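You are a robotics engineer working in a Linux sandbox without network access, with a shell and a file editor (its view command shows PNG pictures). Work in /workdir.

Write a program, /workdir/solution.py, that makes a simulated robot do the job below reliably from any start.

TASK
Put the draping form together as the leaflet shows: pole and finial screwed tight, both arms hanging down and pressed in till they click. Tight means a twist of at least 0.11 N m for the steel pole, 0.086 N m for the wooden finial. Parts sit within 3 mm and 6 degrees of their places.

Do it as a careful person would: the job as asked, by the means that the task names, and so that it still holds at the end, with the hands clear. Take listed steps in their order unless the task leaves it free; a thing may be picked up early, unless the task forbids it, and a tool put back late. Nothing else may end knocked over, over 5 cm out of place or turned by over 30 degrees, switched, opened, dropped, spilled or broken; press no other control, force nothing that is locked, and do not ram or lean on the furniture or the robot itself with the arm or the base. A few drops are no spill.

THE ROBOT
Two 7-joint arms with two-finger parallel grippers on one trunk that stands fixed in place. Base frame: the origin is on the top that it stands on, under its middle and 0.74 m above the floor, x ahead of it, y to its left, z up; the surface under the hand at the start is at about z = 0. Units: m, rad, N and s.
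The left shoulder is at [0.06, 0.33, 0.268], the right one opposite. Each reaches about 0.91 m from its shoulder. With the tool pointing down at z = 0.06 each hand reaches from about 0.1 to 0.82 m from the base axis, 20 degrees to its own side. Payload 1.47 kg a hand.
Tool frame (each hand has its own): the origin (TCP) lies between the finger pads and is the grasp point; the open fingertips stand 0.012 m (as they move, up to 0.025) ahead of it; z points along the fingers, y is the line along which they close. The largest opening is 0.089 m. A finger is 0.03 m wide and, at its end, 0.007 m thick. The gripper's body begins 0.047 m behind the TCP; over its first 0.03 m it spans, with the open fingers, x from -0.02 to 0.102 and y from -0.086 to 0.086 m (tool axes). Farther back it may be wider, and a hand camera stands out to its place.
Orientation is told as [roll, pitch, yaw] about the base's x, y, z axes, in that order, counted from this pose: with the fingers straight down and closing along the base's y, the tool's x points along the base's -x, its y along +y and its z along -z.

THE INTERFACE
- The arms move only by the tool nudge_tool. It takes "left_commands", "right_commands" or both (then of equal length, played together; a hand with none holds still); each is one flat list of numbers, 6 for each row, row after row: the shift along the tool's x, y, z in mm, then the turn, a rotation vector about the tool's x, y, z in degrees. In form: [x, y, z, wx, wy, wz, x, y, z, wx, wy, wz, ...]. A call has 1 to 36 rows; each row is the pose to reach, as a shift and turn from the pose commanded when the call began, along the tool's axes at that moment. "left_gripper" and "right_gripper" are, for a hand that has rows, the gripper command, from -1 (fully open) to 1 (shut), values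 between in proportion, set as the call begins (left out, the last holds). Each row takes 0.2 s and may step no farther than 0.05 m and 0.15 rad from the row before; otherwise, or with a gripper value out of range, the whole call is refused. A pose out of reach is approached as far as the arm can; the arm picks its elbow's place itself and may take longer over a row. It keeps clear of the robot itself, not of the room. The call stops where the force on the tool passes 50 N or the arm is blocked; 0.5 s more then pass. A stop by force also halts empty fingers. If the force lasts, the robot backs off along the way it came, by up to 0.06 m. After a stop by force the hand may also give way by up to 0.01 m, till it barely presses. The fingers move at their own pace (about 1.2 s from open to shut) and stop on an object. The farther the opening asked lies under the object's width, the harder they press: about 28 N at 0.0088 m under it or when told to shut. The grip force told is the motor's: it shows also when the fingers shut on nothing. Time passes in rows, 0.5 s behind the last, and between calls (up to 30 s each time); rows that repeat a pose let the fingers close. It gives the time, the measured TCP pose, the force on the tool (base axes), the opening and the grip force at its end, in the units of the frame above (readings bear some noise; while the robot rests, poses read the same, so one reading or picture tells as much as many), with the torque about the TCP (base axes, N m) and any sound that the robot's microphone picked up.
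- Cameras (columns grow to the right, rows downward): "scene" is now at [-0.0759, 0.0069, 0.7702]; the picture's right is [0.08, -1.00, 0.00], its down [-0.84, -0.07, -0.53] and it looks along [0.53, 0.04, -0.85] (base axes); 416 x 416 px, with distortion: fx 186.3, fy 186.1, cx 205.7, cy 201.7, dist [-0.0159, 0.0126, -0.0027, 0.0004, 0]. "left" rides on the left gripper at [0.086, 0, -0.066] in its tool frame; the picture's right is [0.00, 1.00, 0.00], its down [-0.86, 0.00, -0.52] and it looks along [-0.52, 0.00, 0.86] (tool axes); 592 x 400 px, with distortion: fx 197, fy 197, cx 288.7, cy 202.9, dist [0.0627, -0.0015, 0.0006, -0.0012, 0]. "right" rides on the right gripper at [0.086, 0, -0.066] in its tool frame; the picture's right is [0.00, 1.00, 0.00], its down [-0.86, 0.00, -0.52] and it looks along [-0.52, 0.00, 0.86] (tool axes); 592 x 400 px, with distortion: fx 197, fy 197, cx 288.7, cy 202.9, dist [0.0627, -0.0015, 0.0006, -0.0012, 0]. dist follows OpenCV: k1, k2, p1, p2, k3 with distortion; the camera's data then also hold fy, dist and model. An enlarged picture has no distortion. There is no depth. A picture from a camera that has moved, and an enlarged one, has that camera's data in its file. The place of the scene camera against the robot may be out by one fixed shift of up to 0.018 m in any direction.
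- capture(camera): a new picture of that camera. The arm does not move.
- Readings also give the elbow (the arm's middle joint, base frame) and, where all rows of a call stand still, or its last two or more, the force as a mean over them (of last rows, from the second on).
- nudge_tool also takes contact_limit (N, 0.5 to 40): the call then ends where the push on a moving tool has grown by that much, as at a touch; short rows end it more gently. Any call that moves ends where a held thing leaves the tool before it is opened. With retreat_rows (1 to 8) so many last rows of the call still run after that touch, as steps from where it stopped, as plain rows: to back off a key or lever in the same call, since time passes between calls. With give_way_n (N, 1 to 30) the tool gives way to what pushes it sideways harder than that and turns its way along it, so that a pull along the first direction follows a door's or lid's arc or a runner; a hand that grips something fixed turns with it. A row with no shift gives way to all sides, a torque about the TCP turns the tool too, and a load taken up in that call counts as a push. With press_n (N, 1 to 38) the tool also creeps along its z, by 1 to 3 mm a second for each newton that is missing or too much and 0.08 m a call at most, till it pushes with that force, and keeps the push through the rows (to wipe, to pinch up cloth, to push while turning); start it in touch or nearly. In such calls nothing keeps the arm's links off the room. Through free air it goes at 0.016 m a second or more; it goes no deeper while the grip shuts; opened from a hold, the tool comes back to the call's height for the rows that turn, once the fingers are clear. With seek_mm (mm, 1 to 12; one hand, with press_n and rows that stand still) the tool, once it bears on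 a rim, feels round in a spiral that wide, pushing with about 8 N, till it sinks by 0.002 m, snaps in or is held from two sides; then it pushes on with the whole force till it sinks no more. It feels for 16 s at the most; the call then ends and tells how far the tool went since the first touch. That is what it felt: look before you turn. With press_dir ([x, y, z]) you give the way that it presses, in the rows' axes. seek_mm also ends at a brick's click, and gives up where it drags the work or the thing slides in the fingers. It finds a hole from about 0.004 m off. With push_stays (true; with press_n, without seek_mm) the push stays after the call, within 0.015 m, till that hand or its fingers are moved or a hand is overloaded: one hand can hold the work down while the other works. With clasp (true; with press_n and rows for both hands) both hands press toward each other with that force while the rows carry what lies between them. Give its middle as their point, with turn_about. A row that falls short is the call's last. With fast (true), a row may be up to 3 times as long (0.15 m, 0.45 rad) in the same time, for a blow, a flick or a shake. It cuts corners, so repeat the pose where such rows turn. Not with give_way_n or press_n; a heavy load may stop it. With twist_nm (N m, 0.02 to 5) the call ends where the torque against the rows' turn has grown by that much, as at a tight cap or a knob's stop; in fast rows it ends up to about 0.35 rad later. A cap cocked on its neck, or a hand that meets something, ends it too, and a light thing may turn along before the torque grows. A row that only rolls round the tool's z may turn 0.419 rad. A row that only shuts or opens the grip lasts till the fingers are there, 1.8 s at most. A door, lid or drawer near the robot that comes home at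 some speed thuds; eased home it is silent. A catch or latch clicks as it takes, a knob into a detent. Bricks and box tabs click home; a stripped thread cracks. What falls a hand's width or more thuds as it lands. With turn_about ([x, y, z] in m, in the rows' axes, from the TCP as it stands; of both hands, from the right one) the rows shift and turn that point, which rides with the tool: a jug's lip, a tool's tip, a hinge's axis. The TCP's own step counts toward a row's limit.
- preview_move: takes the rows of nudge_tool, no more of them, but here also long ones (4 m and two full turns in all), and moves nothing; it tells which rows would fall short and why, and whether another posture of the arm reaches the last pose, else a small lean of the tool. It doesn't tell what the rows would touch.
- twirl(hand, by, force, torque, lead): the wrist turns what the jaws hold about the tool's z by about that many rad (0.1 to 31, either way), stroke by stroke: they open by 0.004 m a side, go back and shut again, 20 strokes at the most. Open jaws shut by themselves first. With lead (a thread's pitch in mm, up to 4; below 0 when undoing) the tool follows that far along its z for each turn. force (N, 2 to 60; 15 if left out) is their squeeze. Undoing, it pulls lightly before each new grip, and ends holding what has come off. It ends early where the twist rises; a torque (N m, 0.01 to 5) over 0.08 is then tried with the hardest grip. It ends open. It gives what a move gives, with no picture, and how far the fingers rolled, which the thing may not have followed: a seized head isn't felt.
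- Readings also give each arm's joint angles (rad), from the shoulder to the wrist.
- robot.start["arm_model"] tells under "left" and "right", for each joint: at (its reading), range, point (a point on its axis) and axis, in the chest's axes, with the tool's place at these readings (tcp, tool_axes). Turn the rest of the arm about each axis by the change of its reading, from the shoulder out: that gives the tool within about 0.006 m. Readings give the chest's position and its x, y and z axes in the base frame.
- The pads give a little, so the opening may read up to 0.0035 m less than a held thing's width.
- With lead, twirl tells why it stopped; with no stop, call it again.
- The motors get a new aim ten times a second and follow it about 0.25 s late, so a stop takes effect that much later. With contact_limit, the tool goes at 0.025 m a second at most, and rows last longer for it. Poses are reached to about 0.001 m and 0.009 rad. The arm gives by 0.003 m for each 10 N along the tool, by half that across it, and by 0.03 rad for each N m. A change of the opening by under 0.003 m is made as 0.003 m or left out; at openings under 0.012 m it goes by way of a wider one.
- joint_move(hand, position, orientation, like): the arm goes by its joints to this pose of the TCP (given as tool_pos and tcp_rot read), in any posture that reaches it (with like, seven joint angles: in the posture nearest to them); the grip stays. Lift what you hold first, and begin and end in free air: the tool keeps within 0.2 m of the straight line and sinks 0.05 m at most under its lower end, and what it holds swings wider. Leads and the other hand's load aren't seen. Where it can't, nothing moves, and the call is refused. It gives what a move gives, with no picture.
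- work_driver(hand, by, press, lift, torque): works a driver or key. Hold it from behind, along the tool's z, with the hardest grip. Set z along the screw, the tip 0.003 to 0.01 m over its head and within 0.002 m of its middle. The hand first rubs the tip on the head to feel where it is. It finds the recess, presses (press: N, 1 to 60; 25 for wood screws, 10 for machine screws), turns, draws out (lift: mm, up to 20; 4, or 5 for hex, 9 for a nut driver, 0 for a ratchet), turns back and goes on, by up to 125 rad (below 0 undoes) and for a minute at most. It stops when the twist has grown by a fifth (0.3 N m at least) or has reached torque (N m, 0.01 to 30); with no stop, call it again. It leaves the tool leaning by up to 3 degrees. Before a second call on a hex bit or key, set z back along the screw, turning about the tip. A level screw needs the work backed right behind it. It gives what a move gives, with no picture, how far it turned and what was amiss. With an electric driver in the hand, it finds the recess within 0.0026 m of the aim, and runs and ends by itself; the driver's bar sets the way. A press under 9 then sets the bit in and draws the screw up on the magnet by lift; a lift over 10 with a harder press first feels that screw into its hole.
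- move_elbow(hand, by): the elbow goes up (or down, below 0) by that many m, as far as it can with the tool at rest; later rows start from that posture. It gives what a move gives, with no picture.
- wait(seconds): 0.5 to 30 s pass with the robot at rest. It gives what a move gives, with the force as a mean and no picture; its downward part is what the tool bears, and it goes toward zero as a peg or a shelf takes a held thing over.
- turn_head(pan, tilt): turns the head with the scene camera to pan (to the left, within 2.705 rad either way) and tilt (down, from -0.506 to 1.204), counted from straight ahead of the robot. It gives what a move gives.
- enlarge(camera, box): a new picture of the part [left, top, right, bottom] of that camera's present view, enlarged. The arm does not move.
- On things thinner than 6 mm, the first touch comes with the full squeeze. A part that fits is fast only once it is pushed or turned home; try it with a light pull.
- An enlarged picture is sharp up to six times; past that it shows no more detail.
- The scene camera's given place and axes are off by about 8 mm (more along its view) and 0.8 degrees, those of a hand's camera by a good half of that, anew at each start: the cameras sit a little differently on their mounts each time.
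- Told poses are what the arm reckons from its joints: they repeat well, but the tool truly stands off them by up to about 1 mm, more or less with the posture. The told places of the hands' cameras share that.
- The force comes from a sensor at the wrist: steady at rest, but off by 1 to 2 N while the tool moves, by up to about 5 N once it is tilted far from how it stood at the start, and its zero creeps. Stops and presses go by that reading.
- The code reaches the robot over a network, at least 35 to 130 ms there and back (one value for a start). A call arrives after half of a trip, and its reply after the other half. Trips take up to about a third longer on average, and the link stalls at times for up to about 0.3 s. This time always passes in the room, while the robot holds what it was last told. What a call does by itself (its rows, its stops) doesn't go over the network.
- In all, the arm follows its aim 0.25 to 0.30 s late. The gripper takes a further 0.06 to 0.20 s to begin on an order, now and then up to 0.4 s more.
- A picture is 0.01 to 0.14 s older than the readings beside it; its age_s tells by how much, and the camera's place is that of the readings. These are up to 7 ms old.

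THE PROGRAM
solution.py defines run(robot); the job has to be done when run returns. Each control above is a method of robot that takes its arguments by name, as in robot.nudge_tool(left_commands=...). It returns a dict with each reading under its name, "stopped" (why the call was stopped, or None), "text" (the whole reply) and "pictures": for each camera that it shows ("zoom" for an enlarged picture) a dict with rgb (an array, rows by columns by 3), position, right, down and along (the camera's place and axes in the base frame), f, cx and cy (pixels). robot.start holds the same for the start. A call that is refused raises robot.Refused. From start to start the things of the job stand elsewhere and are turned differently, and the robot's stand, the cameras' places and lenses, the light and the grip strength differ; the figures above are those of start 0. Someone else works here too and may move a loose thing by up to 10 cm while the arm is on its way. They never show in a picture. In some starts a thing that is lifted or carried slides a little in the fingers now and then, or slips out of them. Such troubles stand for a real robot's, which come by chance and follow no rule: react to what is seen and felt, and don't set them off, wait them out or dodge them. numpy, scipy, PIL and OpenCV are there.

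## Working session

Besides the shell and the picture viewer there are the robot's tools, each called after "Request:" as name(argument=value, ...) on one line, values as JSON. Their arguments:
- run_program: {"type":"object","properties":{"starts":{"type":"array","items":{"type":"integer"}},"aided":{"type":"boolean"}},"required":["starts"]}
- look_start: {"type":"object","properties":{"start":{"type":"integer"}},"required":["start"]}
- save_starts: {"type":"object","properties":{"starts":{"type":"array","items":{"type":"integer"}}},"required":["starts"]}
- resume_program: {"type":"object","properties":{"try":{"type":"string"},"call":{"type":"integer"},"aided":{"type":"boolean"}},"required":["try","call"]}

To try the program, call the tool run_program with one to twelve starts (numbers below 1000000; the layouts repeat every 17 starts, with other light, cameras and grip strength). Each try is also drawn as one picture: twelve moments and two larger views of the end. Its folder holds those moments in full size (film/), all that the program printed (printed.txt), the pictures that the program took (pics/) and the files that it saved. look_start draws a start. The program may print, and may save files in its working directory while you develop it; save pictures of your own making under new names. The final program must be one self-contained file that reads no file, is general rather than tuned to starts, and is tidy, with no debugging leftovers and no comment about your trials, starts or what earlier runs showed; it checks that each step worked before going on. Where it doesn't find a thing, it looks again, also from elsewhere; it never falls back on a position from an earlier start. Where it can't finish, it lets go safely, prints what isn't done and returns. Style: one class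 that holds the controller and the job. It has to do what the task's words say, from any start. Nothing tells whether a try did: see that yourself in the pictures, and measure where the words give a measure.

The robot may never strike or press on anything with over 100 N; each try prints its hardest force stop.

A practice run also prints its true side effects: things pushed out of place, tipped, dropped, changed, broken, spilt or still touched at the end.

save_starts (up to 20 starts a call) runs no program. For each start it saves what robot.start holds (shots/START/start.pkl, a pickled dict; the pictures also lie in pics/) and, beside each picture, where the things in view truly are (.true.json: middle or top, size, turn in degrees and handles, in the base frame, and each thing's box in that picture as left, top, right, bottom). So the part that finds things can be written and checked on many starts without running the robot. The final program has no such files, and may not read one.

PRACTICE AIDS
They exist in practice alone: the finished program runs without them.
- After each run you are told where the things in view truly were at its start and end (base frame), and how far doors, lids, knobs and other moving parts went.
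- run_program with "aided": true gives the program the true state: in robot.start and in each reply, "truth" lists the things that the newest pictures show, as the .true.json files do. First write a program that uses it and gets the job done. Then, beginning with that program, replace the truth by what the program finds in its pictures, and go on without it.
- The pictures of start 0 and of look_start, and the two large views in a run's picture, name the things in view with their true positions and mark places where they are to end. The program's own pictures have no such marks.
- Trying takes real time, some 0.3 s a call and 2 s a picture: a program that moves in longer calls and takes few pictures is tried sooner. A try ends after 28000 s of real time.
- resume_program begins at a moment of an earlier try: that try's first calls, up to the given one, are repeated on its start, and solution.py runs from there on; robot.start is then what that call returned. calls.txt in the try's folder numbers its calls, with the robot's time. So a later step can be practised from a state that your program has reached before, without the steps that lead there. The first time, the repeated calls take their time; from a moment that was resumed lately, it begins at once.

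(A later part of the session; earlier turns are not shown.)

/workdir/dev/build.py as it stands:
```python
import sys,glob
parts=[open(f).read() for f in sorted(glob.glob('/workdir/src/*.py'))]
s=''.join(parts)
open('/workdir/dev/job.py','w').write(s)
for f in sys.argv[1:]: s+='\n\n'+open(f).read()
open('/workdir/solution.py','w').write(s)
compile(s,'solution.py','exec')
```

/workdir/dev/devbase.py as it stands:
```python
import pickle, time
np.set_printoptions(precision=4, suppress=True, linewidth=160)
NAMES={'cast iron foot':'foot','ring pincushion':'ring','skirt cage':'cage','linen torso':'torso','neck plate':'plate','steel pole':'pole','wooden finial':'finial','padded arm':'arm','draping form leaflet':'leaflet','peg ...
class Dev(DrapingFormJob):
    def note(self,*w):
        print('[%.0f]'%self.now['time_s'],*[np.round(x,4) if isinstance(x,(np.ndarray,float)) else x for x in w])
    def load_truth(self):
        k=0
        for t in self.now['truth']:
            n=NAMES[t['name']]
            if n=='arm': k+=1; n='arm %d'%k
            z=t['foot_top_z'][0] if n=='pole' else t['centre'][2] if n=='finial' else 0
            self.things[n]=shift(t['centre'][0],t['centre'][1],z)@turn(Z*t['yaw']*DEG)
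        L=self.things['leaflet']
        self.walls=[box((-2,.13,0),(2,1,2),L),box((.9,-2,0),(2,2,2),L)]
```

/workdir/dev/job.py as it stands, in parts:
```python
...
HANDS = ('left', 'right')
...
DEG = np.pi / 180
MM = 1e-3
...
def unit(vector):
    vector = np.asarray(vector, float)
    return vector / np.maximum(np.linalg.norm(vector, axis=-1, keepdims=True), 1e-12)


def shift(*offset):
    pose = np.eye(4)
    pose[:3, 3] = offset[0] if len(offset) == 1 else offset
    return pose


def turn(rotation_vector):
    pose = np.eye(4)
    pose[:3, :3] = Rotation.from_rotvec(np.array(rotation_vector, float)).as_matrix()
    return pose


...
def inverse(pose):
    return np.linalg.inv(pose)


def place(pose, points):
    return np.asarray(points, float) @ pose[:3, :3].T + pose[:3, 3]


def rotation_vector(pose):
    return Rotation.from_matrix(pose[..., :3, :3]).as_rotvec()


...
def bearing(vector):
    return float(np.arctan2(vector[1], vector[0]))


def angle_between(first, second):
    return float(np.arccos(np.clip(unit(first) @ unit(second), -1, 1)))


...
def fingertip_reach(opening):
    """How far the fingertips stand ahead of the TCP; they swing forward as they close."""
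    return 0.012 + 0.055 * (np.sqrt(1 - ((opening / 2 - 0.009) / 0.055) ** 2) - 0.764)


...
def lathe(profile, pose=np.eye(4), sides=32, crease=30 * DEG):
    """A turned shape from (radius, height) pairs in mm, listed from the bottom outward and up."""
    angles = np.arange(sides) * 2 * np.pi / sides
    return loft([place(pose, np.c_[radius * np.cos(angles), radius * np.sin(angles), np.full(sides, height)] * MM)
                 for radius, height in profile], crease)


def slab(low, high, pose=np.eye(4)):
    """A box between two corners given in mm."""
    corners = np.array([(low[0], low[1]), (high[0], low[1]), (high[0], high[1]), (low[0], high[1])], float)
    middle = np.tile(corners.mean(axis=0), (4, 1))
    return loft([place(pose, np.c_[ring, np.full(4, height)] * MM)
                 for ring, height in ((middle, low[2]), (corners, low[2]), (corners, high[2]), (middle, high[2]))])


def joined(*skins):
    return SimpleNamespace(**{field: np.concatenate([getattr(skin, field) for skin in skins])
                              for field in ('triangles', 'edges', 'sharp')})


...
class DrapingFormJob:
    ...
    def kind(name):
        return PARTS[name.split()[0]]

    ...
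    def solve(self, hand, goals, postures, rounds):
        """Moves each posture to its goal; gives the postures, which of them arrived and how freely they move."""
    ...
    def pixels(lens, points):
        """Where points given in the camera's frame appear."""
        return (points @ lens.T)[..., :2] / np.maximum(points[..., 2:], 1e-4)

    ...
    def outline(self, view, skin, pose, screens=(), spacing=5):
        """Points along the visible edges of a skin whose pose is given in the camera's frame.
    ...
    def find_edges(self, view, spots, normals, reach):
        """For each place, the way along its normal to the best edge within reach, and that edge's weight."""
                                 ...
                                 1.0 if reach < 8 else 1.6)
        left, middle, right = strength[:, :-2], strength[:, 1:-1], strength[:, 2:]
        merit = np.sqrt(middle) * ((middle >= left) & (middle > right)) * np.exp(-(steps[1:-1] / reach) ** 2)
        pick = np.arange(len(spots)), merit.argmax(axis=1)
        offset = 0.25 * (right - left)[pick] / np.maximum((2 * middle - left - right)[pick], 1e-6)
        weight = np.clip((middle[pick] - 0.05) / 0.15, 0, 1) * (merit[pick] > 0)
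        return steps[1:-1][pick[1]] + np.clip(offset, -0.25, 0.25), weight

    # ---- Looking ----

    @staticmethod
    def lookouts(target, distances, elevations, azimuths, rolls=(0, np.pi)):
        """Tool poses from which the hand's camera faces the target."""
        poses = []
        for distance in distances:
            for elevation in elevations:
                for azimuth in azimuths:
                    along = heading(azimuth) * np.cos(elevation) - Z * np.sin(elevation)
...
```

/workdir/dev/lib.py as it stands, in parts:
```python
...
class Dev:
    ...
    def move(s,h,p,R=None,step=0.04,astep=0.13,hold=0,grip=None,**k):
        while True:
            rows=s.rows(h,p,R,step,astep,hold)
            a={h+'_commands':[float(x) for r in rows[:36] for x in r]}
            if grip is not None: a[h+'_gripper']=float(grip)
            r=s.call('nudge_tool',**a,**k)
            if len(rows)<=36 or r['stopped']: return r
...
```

Request:
run_program(starts=[9], aided=true)

```text
start 9: the program ran to its end; ended at 264 s after 257 calls; force stops 0; side effects: none; picture: runs/007_start9/film.png
truly, at the start (base frame, m): cast iron foot middle [0.316, -0.084, 0.022], turned -147.0 degrees; ring pincushion middle [0.362, 0.118, 0.012], turned -50.0 degrees; skirt cage middle [0.248, 0.269, 0.039], turned -77.0 degrees; linen torso middle [0.549, -0.103, 0.131], turned -72.0 degrees; neck plate middle [0.441, 0.003, 0.005], turned 30.0 degrees; steel pole middle [0.136, 0.173, 0.119], turned -47.0 degrees; wooden finial middle [0.287, 0.069, 0.015], turned 72.0 degrees; padded arm middle [0.458, -0.34, 0.016], turned 128.0 degrees; padded arm middle [0.389, -0.255, 0.016], turned 124.0 degrees; draping form leaflet middle [0.514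, 0.303, 0.133], turned -69.0 degrees; peg block middle [0.157, 0.151, 0.015], turned -47.0 degrees
truly, at the end (base frame, m): cast iron foot middle [0.316, -0.084, 0.022], turned -147.0 degrees; ring pincushion middle [0.362, 0.118, 0.012], turned -50.0 degrees; skirt cage middle [0.248, 0.269, 0.039], turned -77.0 degrees; linen torso middle [0.549, -0.103, 0.131], turned -72.0 degrees; neck plate middle [0.441, 0.003, 0.005], turned 30.0 degrees; steel pole middle [0.136, 0.173, 0.119], turned -47.0 degrees; wooden finial middle [0.287, 0.069, 0.015], turned 72.0 degrees; padded arm middle [0.458, -0.34, 0.016], turned 128.0 degrees; padded arm middle [0.389, -0.255, 0.016], turned 124.0 degrees; draping form leaflet middle [0.514, 0.303, 0.133], turned -69.0 degrees
[6] park 9
[7] foot 65 1 3 1.3
[16] foot 65 2 3 4.6
[19] foot 65 0 3 1.0
[25] foot 65 2 3 2.3
[28] foot 14 22 34 1.3
[31] foot 35 24 36 1.0
[33] plate 18 20 26 0.9
[36] plate 45 22 32 0.8
[42] plate 80 31 36 2.8
[46] finial 18 12 34 2.0
[49] finial 45 14 36 1.0
[52] finial 80 16 36 1.2
[57] ring 18 6 22 2.1
[60] ring 45 14 36 1.1
[68] ring 80 32 36 4.0
[73] finial 30 0 6 2.5
[78] finial 30 2 6 3.1
[81] finial 30 4 6 0.9
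[85] finial 30 2 6 1.7
[90] torso 8 0 2 2.2
[99] torso 8 0 2 4.7
[105] torso 8 0 2 3.1
[106] torso 8 None 0 0.0
[112] torso 8 0 2 3.6
[117] torso 45 2 6 1.5
[123] torso 45 0 6 2.9
[128] strayed None [ 0.7361  0.0108 -0.2874  1.7535 -0.0797  1.2505 -0.4839] [ 0.312  0.01   0.141  1.754 -0.084  1.251 -0.478]
[131] torso 45 4 6 4.0
[138] arm 1 30 0 6 3.0
[142] arm 1 30 4 6 1.1
[146] arm 1 60 2 6 1.8
[152] arm 1 60 0 6 2.3
[156] arm 1 45 0 6 1.3
[161] arm 1 45 2 6 2.1
[162] arm 1 10 None 6 0.0
[162] arm 1 10 None 0 0.0
[165] arm 2 30 4 6 1.2
[168] arm 2 30 4 6 1.2
[173] arm 2 60 2 6 2.1
[179] arm 2 60 4 6 2.4
[180] arm 2 45 None 6 0.0
[186] arm 2 45 4 6 3.3
[187] arm 2 10 None 0 0.0
[194] arm 2 10 0 4 4.1
[198] park 10
[201] foot 65 2 3 1.6
[205] foot 65 0 3 0.9
[210] foot 65 1 3 1.9
[213] foot 65 0 3 1.0
[216] foot 30 24 36 1.1
[220] cage 12 10 34 1.2
[222] cage 25 10 34 0.7
[225] cage 50 16 36 0.9
[230] cage 85 23 36 2.3
[235] pole 5 16 32 2.3
[238] pole 25 18 36 0.8
[241] pole 50 12 36 0.9
[244] room 5 2 10 1.0
[248] room 50 4 12 1.3
[254] leaflet 25 6 8 2.8
```

```bash
cd /workdir; python3 - <<'E'
p='src/30_vision.py'; s=open(p).read()
new='''    def screens(self, view):
        """Triangles of both grippers in the camera's frame, a little enlarged."""
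        triangles = []
        for hand in HANDS:
            half, tip = view.openings[hand] / 2 / MM, fingertip_reach(view.openings[hand]) / MM
            skins = [slab((-23, -52, -160), (23, 52, -46))] + [
                slab(low, high, turn(Z * angle)) for angle in (0, np.pi) for low, high in (
                    ((-16.5, half - 1, tip - 45), (16.5, half + 8.5, tip + 1.2)),
                    ((-16.5, half, tip - 45), (16.5, half + 16, tip - 8)),
                    ((-15, half * 0.4, -60), (15, half + 30, tip - 40)))]
            triangles.append(place(inverse(self.eye(view)) @ view.tools[hand], joined(*skins).triangles))
        return triangles

    def guess(self, name, pose, spread, hand=None, pivot=None, skin=None):
        """A thing to be fitted. Its pose is in the base frame, or in the tool frame of the hand that holds it.

        The spread tells how far it may be off: along the pivot's axes in mm, and about them in degrees."""
        return SimpleNamespace(name=name, skin=skin or self.kind(name).skin, pose=pose, hand=hand, score=0.0, count=0,
                               spread=np.array(spread) * np.repeat((MM, DEG), 3),
                               pivot=shift(pose[:3, 3]) if pivot is None else pivot)

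    def fit(self, views, guesses, reaches=(14, 8, 4, 2.5), camera=None):
        """Moves the guesses, and the named camera on its mount, until their outlines lie on the pictures' edges.

        Each guess gets its new pose and, as its score, the share of its outline that has an edge under it."""
        spread = np.concatenate([guess.spread for guess in guesses]
                                + [np.repeat((5 * MM, 0.6 * DEG), 3) * (camera is not None)])
        free = np.flatnonzero(spread > 0)
        state = np.zeros(len(free))
        screens = [self.screens(view) for view in views]

        def unpack(state):
            full = np.zeros(len(spread))
            full[free] = state * spread[free]
            moves = [shift(move[:3]) @ turn(move[3:]) for move in full.reshape(-1, 6)]
            poses = [guess.pivot @ move @ inverse(guess.pivot) @ guess.pose for guess, move in zip(guesses, moves)]
            inward = [inverse(self.eye(view) @ moves[-1] if view.camera == camera else self.eye(view)) for view in views]
            return poses, moves[-1], [[eye @ (view.tools[guess.hand] @ pose if guess.hand else pose)
                                       for guess, pose in zip(guesses, poses)] for view, eye in zip(views, inward)]

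        def misses(state):
            seen = unpack(state)[2]
            return np.concatenate([(self.pixels(views[v].lens, place(seen[v][g], points)) * normals).sum(axis=1) - goal
                                   for v, g, points, normals, goal in marks])

        for reach in reaches:
            marks, weights = [], []
            for v, (view, poses) in enumerate(zip(views, unpack(state)[2])):
                bodies = [place(pose, guess.skin.triangles) for guess, pose in zip(guesses, poses)]
                for g, guess in enumerate(guesses):
                    edge, share, normals = self.outline(
                        view, guess.skin, poses[g], bodies[:g] + bodies[g + 1:] + screens[v] * (guess.name != 'fingers'))
                    if len(edge):
                        ends = guess.skin.edges[edge]
                        points = ends[:, 0] + share[:, None] * (ends[:, 1] - ends[:, 0])
                        spots = self.pixels(view.lens, place(poses[g], points))
                        offset, weight = self.find_edges(view, spots, normals, reach)
                        marks.append((v, g, points, normals, (spots * normals).sum(axis=1) + offset))
                        weights.append(weight)
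            if not marks:
                return
            weights = np.concatenate(weights)
            for _ in range(4):
                miss = misses(state)
                jacobian = np.array([misses(state + 1e-3 * step) - miss for step in np.eye(len(free))]).T / 1e-3
                trust = 0.2 * weights / (1 + (miss / (0.3 * reach)) ** 2) ** 2
                state -= np.linalg.solve(jacobian.T @ (trust[:, None] * jacobian) + np.eye(len(free)),
                                         jacobian.T @ (trust * miss) + state)
        owner = np.concatenate([np.full(len(points), g) for _, g, points, _, _ in marks])
        hits = weights * (np.abs(misses(state)) < 1.5)
        poses, mount, _ = unpack(state)
        for g, guess in enumerate(guesses):
            guess.pose, guess.count = poses[g], int((owner == g).sum())
            guess.score = hits[owner == g].sum() / max(guess.count, 1)
        if camera is not None:
            self.mounts[camera] = self.mounts[camera] @ mount

    # ---- Looking ----
'''
s=s.replace("    # ---- Looking ----\n",new)
open(p,'w').write(s)
E
cat > dev/tools.py <<'E'
import sys,pickle,json,time
sys.path.insert(0,'/workdir/dev')
exec(open('/workdir/dev/job.py').read()); exec(open('/workdir/dev/devbase.py').read())
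def offline(s=9):
    st=pickle.load(open(f'/workdir/shots/{s%17}/start.pkl','rb')); st['truth']=json.load(open(f'/workdir/shots/{s%17}/pics/000_scene.true.json'))['things']
    return Dev(SimpleNamespace(start=st))
def bright(rgb): return np.ascontiguousarray((255*(rgb[:,:,::-1]/255.)**.7).astype(np.uint8))
def draw(j,view,guesses,label='',sc=1):
    im=bright(view.rgb)
    if sc!=1: im=cv2.resize(im,None,fx=sc,fy=sc,interpolation=cv2.INTER_CUBIC)
    P=[inverse(j.eye(view))@(view.tools[g.hand]@g.pose if g.hand else g.pose) for g in guesses]
    B=[place(p,g.skin.triangles) for p,g in zip(P,guesses)]
    for k,(g,p) in enumerate(zip(guesses,P)):
        e,s,n=j.outline(view,g.skin,p,B[:k]+B[k+1:]+j.screens(view)*(g.name!='fingers'))
        E=g.skin.edges[e]; uv=j.pixels(view.lens,place(p,E[:,0]+s[:,None]*(E[:,1]-E[:,0])))
        for u in (uv+.5)*sc-.5: cv2.circle(im,tuple(np.rint(u*16).astype(int)),10,[(0,0,255),(0,255,0),(255,0,255)][k%3],-1,cv2.LINE_AA,4)
    cv2.putText(im,label,(3,14),0,.45,(0,255,255),1)
    return im
def sheet(ims,cols,out='/workdir/dev/a.png',sc=1):
    h=max(i.shape[0] for i in ims);w=max(i.shape[1] for i in ims)
    M=np.zeros(((len(ims)+cols-1)//cols*h,cols*w,3),np.uint8)
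    for k,i in enumerate(ims): M[k//cols*h:k//cols*h+i.shape[0],k%cols*w:k%cols*w+i.shape[1]]=i
    cv2.imwrite(out,cv2.resize(M,None,fx=sc,fy=sc,interpolation=cv2.INTER_AREA) if sc!=1 else M)
def section(j,view,T,r0,r1,z0,z1,k,grid=5,label='',side=None):
    """picture laid on the plane through the z axis of T that faces the camera; mm, k px per mm"""
    eye=j.eye(view); c=place(inverse(T),eye[:3,3]); x=unit(np.cross(Z,c)) if side is None else side
    rs=np.arange(r0,r1,1/k); zs=np.arange(z1,z0,-1/k)
    pts=(rs[None,:,None]*x+zs[:,None,None]*Z)*MM
    uv=j.pixels(view.lens,place(inverse(eye)@T,pts)).astype('f')
    im=cv2.remap(bright(view.rgb),uv[...,0],uv[...,1],cv2.INTER_CUBIC); ov=im.copy()
    for r in np.arange(np.ceil(r0/grid)*grid,r1,grid):
        cv2.line(ov,(int((r-r0)*k),0),(int((r-r0)*k),9999),(0,255,255),1)
        if r%(2*grid)==0: cv2.putText(im,'%d'%r,(int((r-r0)*k)-6,len(zs)-3),0,.35,(0,0,255),1)
    for z in np.arange(np.ceil(z0/grid)*grid,z1,grid):
        cv2.line(ov,(0,int((z1-z)*k)),(9999,int((z1-z)*k)),(0,255,255),1)
        if z%(2*grid)==0: cv2.putText(im,'%d'%z,(0,int((z1-z)*k)+3),0,.35,(0,0,255),1)
    im=cv2.addWeighted(im,.8,ov,.2,0); cv2.putText(im,label+' el%.0f'%(90-angle_between(c-Z*(z0+z1)/2*MM,Z)/DEG),(25,12),0,.4,(255,255,255),1)
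    return im
E
python3 dev/build.py; cat > dev/t2.py <<'E'
exec(open('/workdir/dev/tools.py').read())
j=offline(9); log,things=pickle.load(open('runs/007_start9/log.pkl','rb'))
print([(i,v.tag) for i,v in enumerate(log) if i==0 or log[i-1].tag!=v.tag])
fv=[v for v in log if v.tag=='foot']
g=j.guess('foot',things['foot'],(3,3,0.01,0,0,0),skin=lathe([(0, 0), (69.5, 0), (69.5, 4), (40, 13), (19, 20), (15, 28), (4, 28), (4, 43), (0, 43)]))
for h in ('right','left'):
    t=time.time(); j.fit([v for v in fv if v.camera==h],[g],(30,20,14,8,4,3),camera=h); print(g.pose[:3,3],g.score,j.mounts[h][:3,3],rotation_vector(j.mounts[h])/DEG,time.time()-t)
sheet([draw(j,v,[g]) for v in fv[2:8]]+[section(j,fv[4],g.pose,-74,74,-10,50,4),section(j,fv[5],g.pose,-24,24,14,46,12,2)],3,sc=.9)
E
python3 dev/t2.py
```

```text
[(0, 'foot'), (8, 'plate'), (11, 'finial'), (14, 'ring'), (17, 'finial'), (21, 'torso'), (32, 'arm 1'), (44, 'arm 2'), (56, 'foot'), (61, 'cage'), (69, 'pole'), (81, 'room'), (83, 'leaflet'), (84, 'finger')]
[ 0.3164 -0.0848  0.    ] 0.651382032464416 [0.0023 0.003  0.0049] [0.295  0.1647 0.182 ] 0.33466029167175293
[ 0.3169 -0.0839  0.    ] 0.7893518185338719 [-0.0018 -0.0017  0.0001] [-0.6141  0.4572 -0.1226] 0.19588947296142578
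```

View /workdir/dev/a.png

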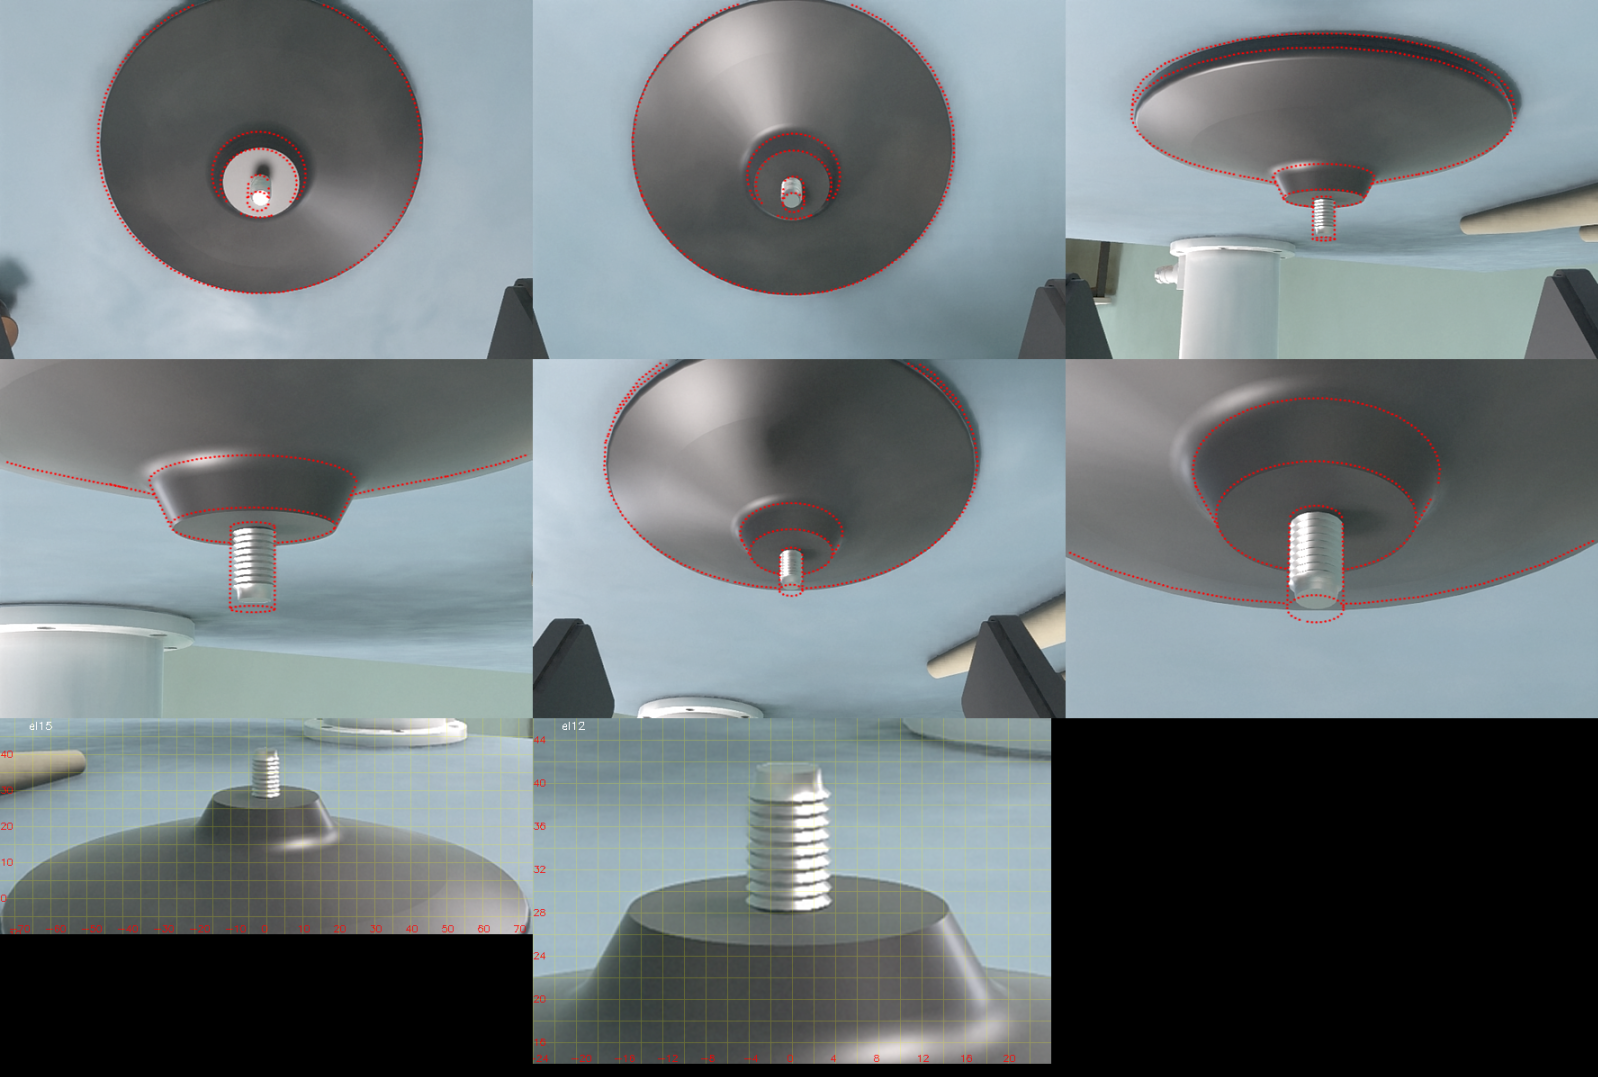

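```bash
cd /workdir; cat > dev/shapefit.py <<'E'
def shapefit(j,views,make,p0,pose,spread,pspread=1.5,cams=(),reaches=(14,8,5,3,2.5),jitter=0.3,name='x',hand=None,verbose=True):
    """make(p)->skin ; fits p (mm), pose, camera mounts, with a small shift of each view"""
    p0=np.array(p0,float); n=len(p0); nv=len(views)
    sp=np.r_[np.broadcast_to(pspread,n),np.array(spread)*np.repeat((MM,DEG),3),np.tile(np.repeat((5*MM,.6*DEG),3),len(cams)),np.full(3*nv,jitter*MM)]
    free=np.flatnonzero(sp>0); x=np.zeros(len(free)); piv=shift(pose[:3,3]); cache={}
    def un(x):
        f=np.zeros(len(sp)); f[free]=x*sp[free]; key=f[:n].tobytes()
        if key not in cache: cache.clear(); cache[key]=make(p0+f[:n])
        mv=lambda m: shift(m[:3])@turn(m[3:])
        T=piv@mv(f[n:n+6])@inverse(piv)@pose
        M={c:j.mounts[c]@mv(f[n+6+6*k:n+12+6*k]) for k,c in enumerate(cams)}
        J=f[n+6+6*len(cams):].reshape(-1,3)
        return p0+f[:n],cache[key],T,M,[inverse(v.told@M.get(v.camera,j.mounts[v.camera]))@shift(d)@(v.tools[hand]@T if hand else T) for v,d in zip(views,J)]
    def res(x):
        _,sk,_,_,P=un(x)
        return np.concatenate([(j.pixels(views[v].lens,place(P[v],sk.edges[e,0]+s[:,None]*(sk.edges[e,1]-sk.edges[e,0])))*nr).sum(1)-g for v,e,s,nr,g in marks])
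    for reach in reaches:
        _,sk,_,_,P=un(x); marks=[];W=[]
        for v,view in enumerate(views):
            e,s,nr=j.outline(view,sk,P[v],j.screens(view)*(name!='fingers'),4)
            if not len(e): continue
            sp_=j.pixels(view.lens,place(P[v],sk.edges[e,0]+s[:,None]*(sk.edges[e,1]-sk.edges[e,0])))
            o,w=j.find_edges(view,sp_,nr,reach); marks.append((v,e,s,nr,(sp_*nr).sum(1)+o)); W.append(w)
        W=np.concatenate(W)
        for _ in range(3):
            r=res(x); J=np.array([res(x+1e-3*d)-r for d in np.eye(len(x))]).T/1e-3
            t=.2*W/(1+(r/(.3*reach))**2)**2; H=J.T@(t[:,None]*J)+np.eye(len(x)); x-=np.linalg.solve(H,J.T@(t*r)+x)
    p,sk,T,M,P=un(x); j.mounts.update(M); r=res(x)
    if verbose:
        print(name,'p',np.round(p,2).tolist(),'pos',T[:3,3],'hit %.2f'%((W*(abs(r)<1.5)).mean()),'rms %.2f'%np.median(abs(r)))
        for c in cams: print('  ',c,M[c][:3,3]/MM,rotation_vector(M[c])/DEG)
    gs=[j.guess(name,(inverse(v.tools[hand]) if hand else np.eye(4))@j.eye(v)@Pv,[0]*6,hand=hand,skin=sk) for v,Pv in zip(views,P)]
    return p,T,gs
E
cat > dev/t2.py <<'E'
exec(open('/workdir/dev/tools.py').read()); exec(open('/workdir/dev/shapefit.py').read())
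j=offline(9); log,things=pickle.load(open('runs/007_start9/log.pkl','rb'))
fv=[v for v in log if v.tag=='foot']
mk=lambda p: lathe([(0,0),(p[0],0),(p[0],p[1]),(p[2],p[3]),(p[4],p[5]),(p[6],p[7]),(p[8],p[9]),(p[10],p[9]),(p[10],39),(p[11],p[12]),(0,p[12])],sides=48,crease=50*DEG)
g=j.guess('foot',things['foot'],(3,3,0.01,0,0,0),skin=mk([68,6,46,13,20,18,18,22,15,28,3.7,3,42]))
for h in ('right','left'): j.fit([v for v in fv if v.camera==h],[g],(30,20,14,8,4,3),camera=h)
p,T,gs=shapefit(j,fv,mk,[68,6,46,13,20,18,18,22,15,28,3.7,3,42],g.pose,(3,3,0,0,0,0),cams=('right','left'),jitter=.2)
pickle.dump(j.mounts,open('dev/m9.pkl','wb'))
ims=[section(j,log[8],things['plate'],-24,24,-8,20,11,2),section(j,log[9],things['plate'],-24,24,-10,22,11,2),section(j,log[14],things['ring'],-32,32,-10,34,8,2),
section(j,log[61],things['cage'],-65,65,-10,85,4),section(j,log[62],things['cage'],-24,24,52,84,11,2),section(j,log[68],things['cage'],-24,24,52,84,11,2),
section(j,log[70],things['pole'],-24,24,180,212,11,2),section(j,log[71],things['pole'],-24,24,104,136,11,2),section(j,log[72],things['pole'],-24,24,-6,26,11,2)]
ims[5]=bright(log[68].rgb)[:380,30:560]
sheet(ims,3)
E
python3 dev/t2.py
```

```text
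x p [69.54, 6.55, 46.31, 13.61, 20.64, 18.38, 18.34, 22.17, 15.13, 29.41, 3.98, 3.02, 42.5] pos [ 0.3166 -0.0844  0.    ] hit 0.12 rms 3.71
   right [2.5596 4.0839 1.8143] [0.3146 0.0906 0.3831]
   left [-1.9365 -0.9365 -3.1209] [-0.6682  0.4829 -0.0406]
```

View /workdir/dev/a.png

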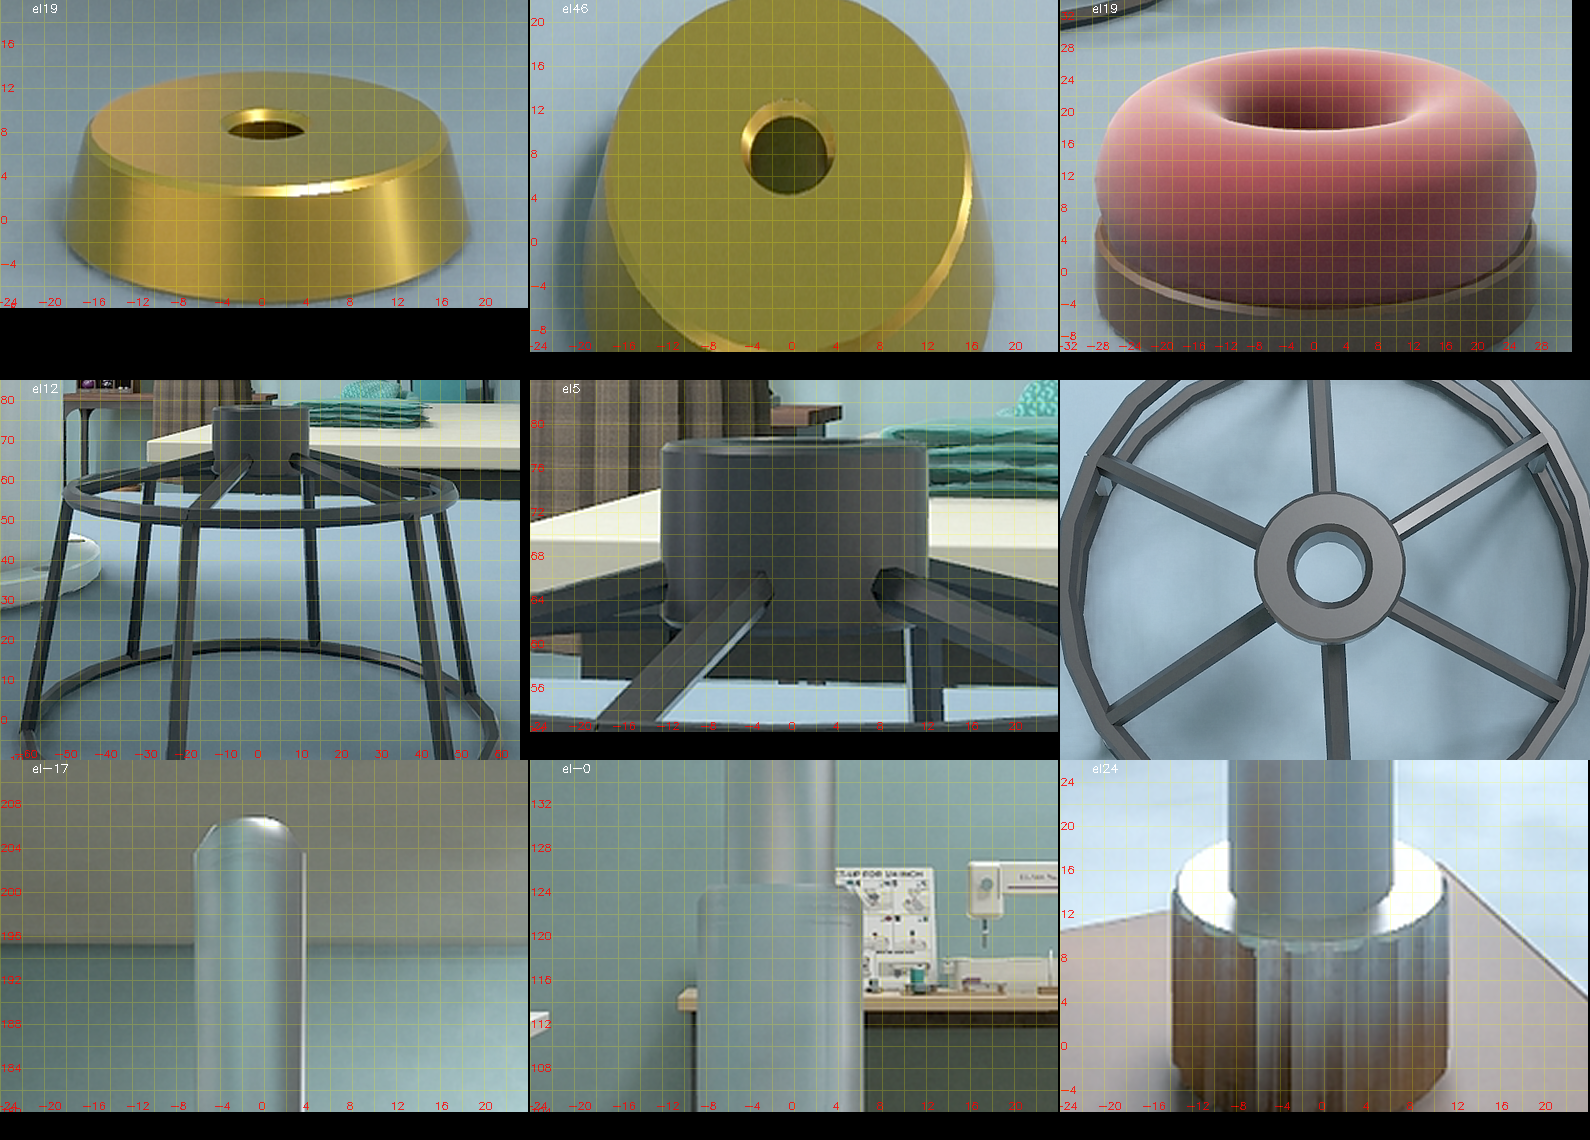

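```bash
cd /workdir; sed -i 's/p,sk,T,M,P=un(x); j.mounts.update(M); r=res(x)/p,sk,T,M,P=un(x); r=res(x); j.mounts.update(M)/' dev/shapefit.py; cat > dev/t2.py <<'E'
exec(open('/workdir/dev/tools.py').read()); exec(open('/workdir/dev/shapefit.py').read())
j=offline(9); log,things=pickle.load(open('runs/007_start9/log.pkl','rb')); j.mounts=pickle.load(open('dev/m9.pkl','rb'))
T=things['torso']
for i in range(21,32): print(i,bearing(place(inverse(T),j.eye(log[i])[:3,3]))/DEG)
ims=[section(j,log[i],T,-70,70,-15,270,2.8,10) for i in (21,23,25,27)]
sheet(ims,4)
a=cv2.imread('dev/a.png')
b=np.hstack([section(j,log[i],T,-70,70,165,270,3.7,5) for i in (22,24,26)])
w=min(a.shape[1],b.shape[1]); cv2.imwrite('dev/a.png',np.vstack([a[:,:w],b[:,:w]]))
E
python3 dev/t2.py
```

```text
21 179.4796957610285
22 179.49823548023514
23 -90.35483608427822
24 -90.35483608427822
25 -0.5260799375057931
26 -0.5260799375057931
27 -135.51945019354952
28 -135.51952104104575
29 -166.05590754300286
30 -1.1544213917768769
31 -105.86156668956842
```

View /workdir/dev/a.png

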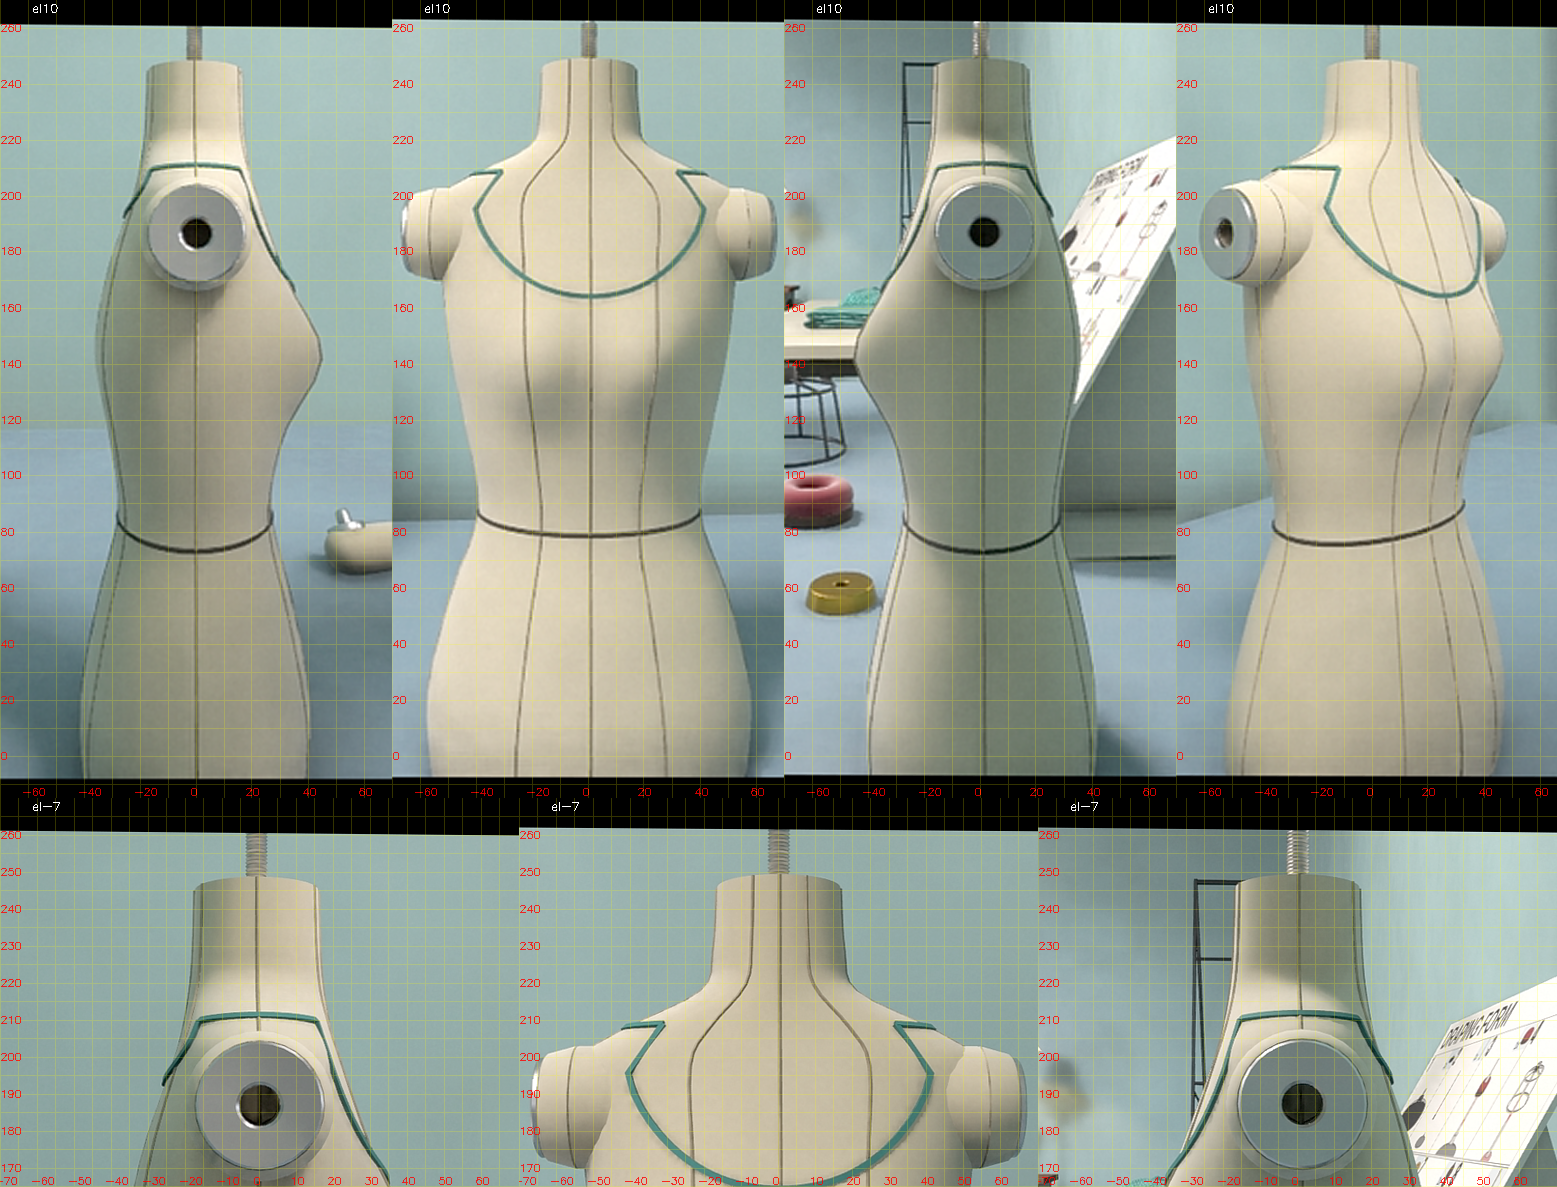

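```bash
cd /workdir; cat > dev/t2.py <<'E'
exec(open('/workdir/dev/tools.py').read()); exec(open('/workdir/dev/shapefit.py').read())
j=offline(9); log,things=pickle.load(open('runs/007_start9/log.pkl','rb')); j.mounts=pickle.load(open('dev/m9.pkl','rb'))
F=things['finial']
for i in list(range(11,14))+list(range(17,21)): print(i,bearing(place(inverse(F),j.eye(log[i])[:3,3]))/DEG)
A=things['arm 1']
for i in range(32,44,2): print(i,bearing(place(inverse(A),j.eye(log[i])[:3,3]))/DEG)
print([bearing(place(inverse(things['arm 2']),j.eye(log[i])[:3,3]))/DEG for i in range(44,56,2)])
ims=[section(j,log[i],F,-27,27,-22,22,7.2,2) for i in (17,18,19,20)]
A=things['arm 2']
b=[section(j,log[54],A,-100,100,-10,50,7.77,5,side=Y)]
c=[bright(log[i].rgb)[:,37:555] for i in (55,41,84)]
w=1554;cv2.imwrite('dev/a.png',np.vstack([np.hstack(x)[:,:w] for x in (ims,b,c)]))
E
python3 dev/t2.py
```

```text
11 -132.62416922131717
12 -113.09918716804117
13 -100.24616521497545
17 179.06642012253857
18 -81.08586475383864
19 -11.08034619287055
20 99.4293625328552
32 179.0688070674598
34 -10.726558978513262
36 -171.61102659502072
38 -1.4587319591191061
40 -91.03384502358665
42 99.41030481202084
[169.24987155478104, -10.714294260045758, -171.5832637016765, -11.295662081693884, 79.30268009850168, -0.6220519786449374]
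```

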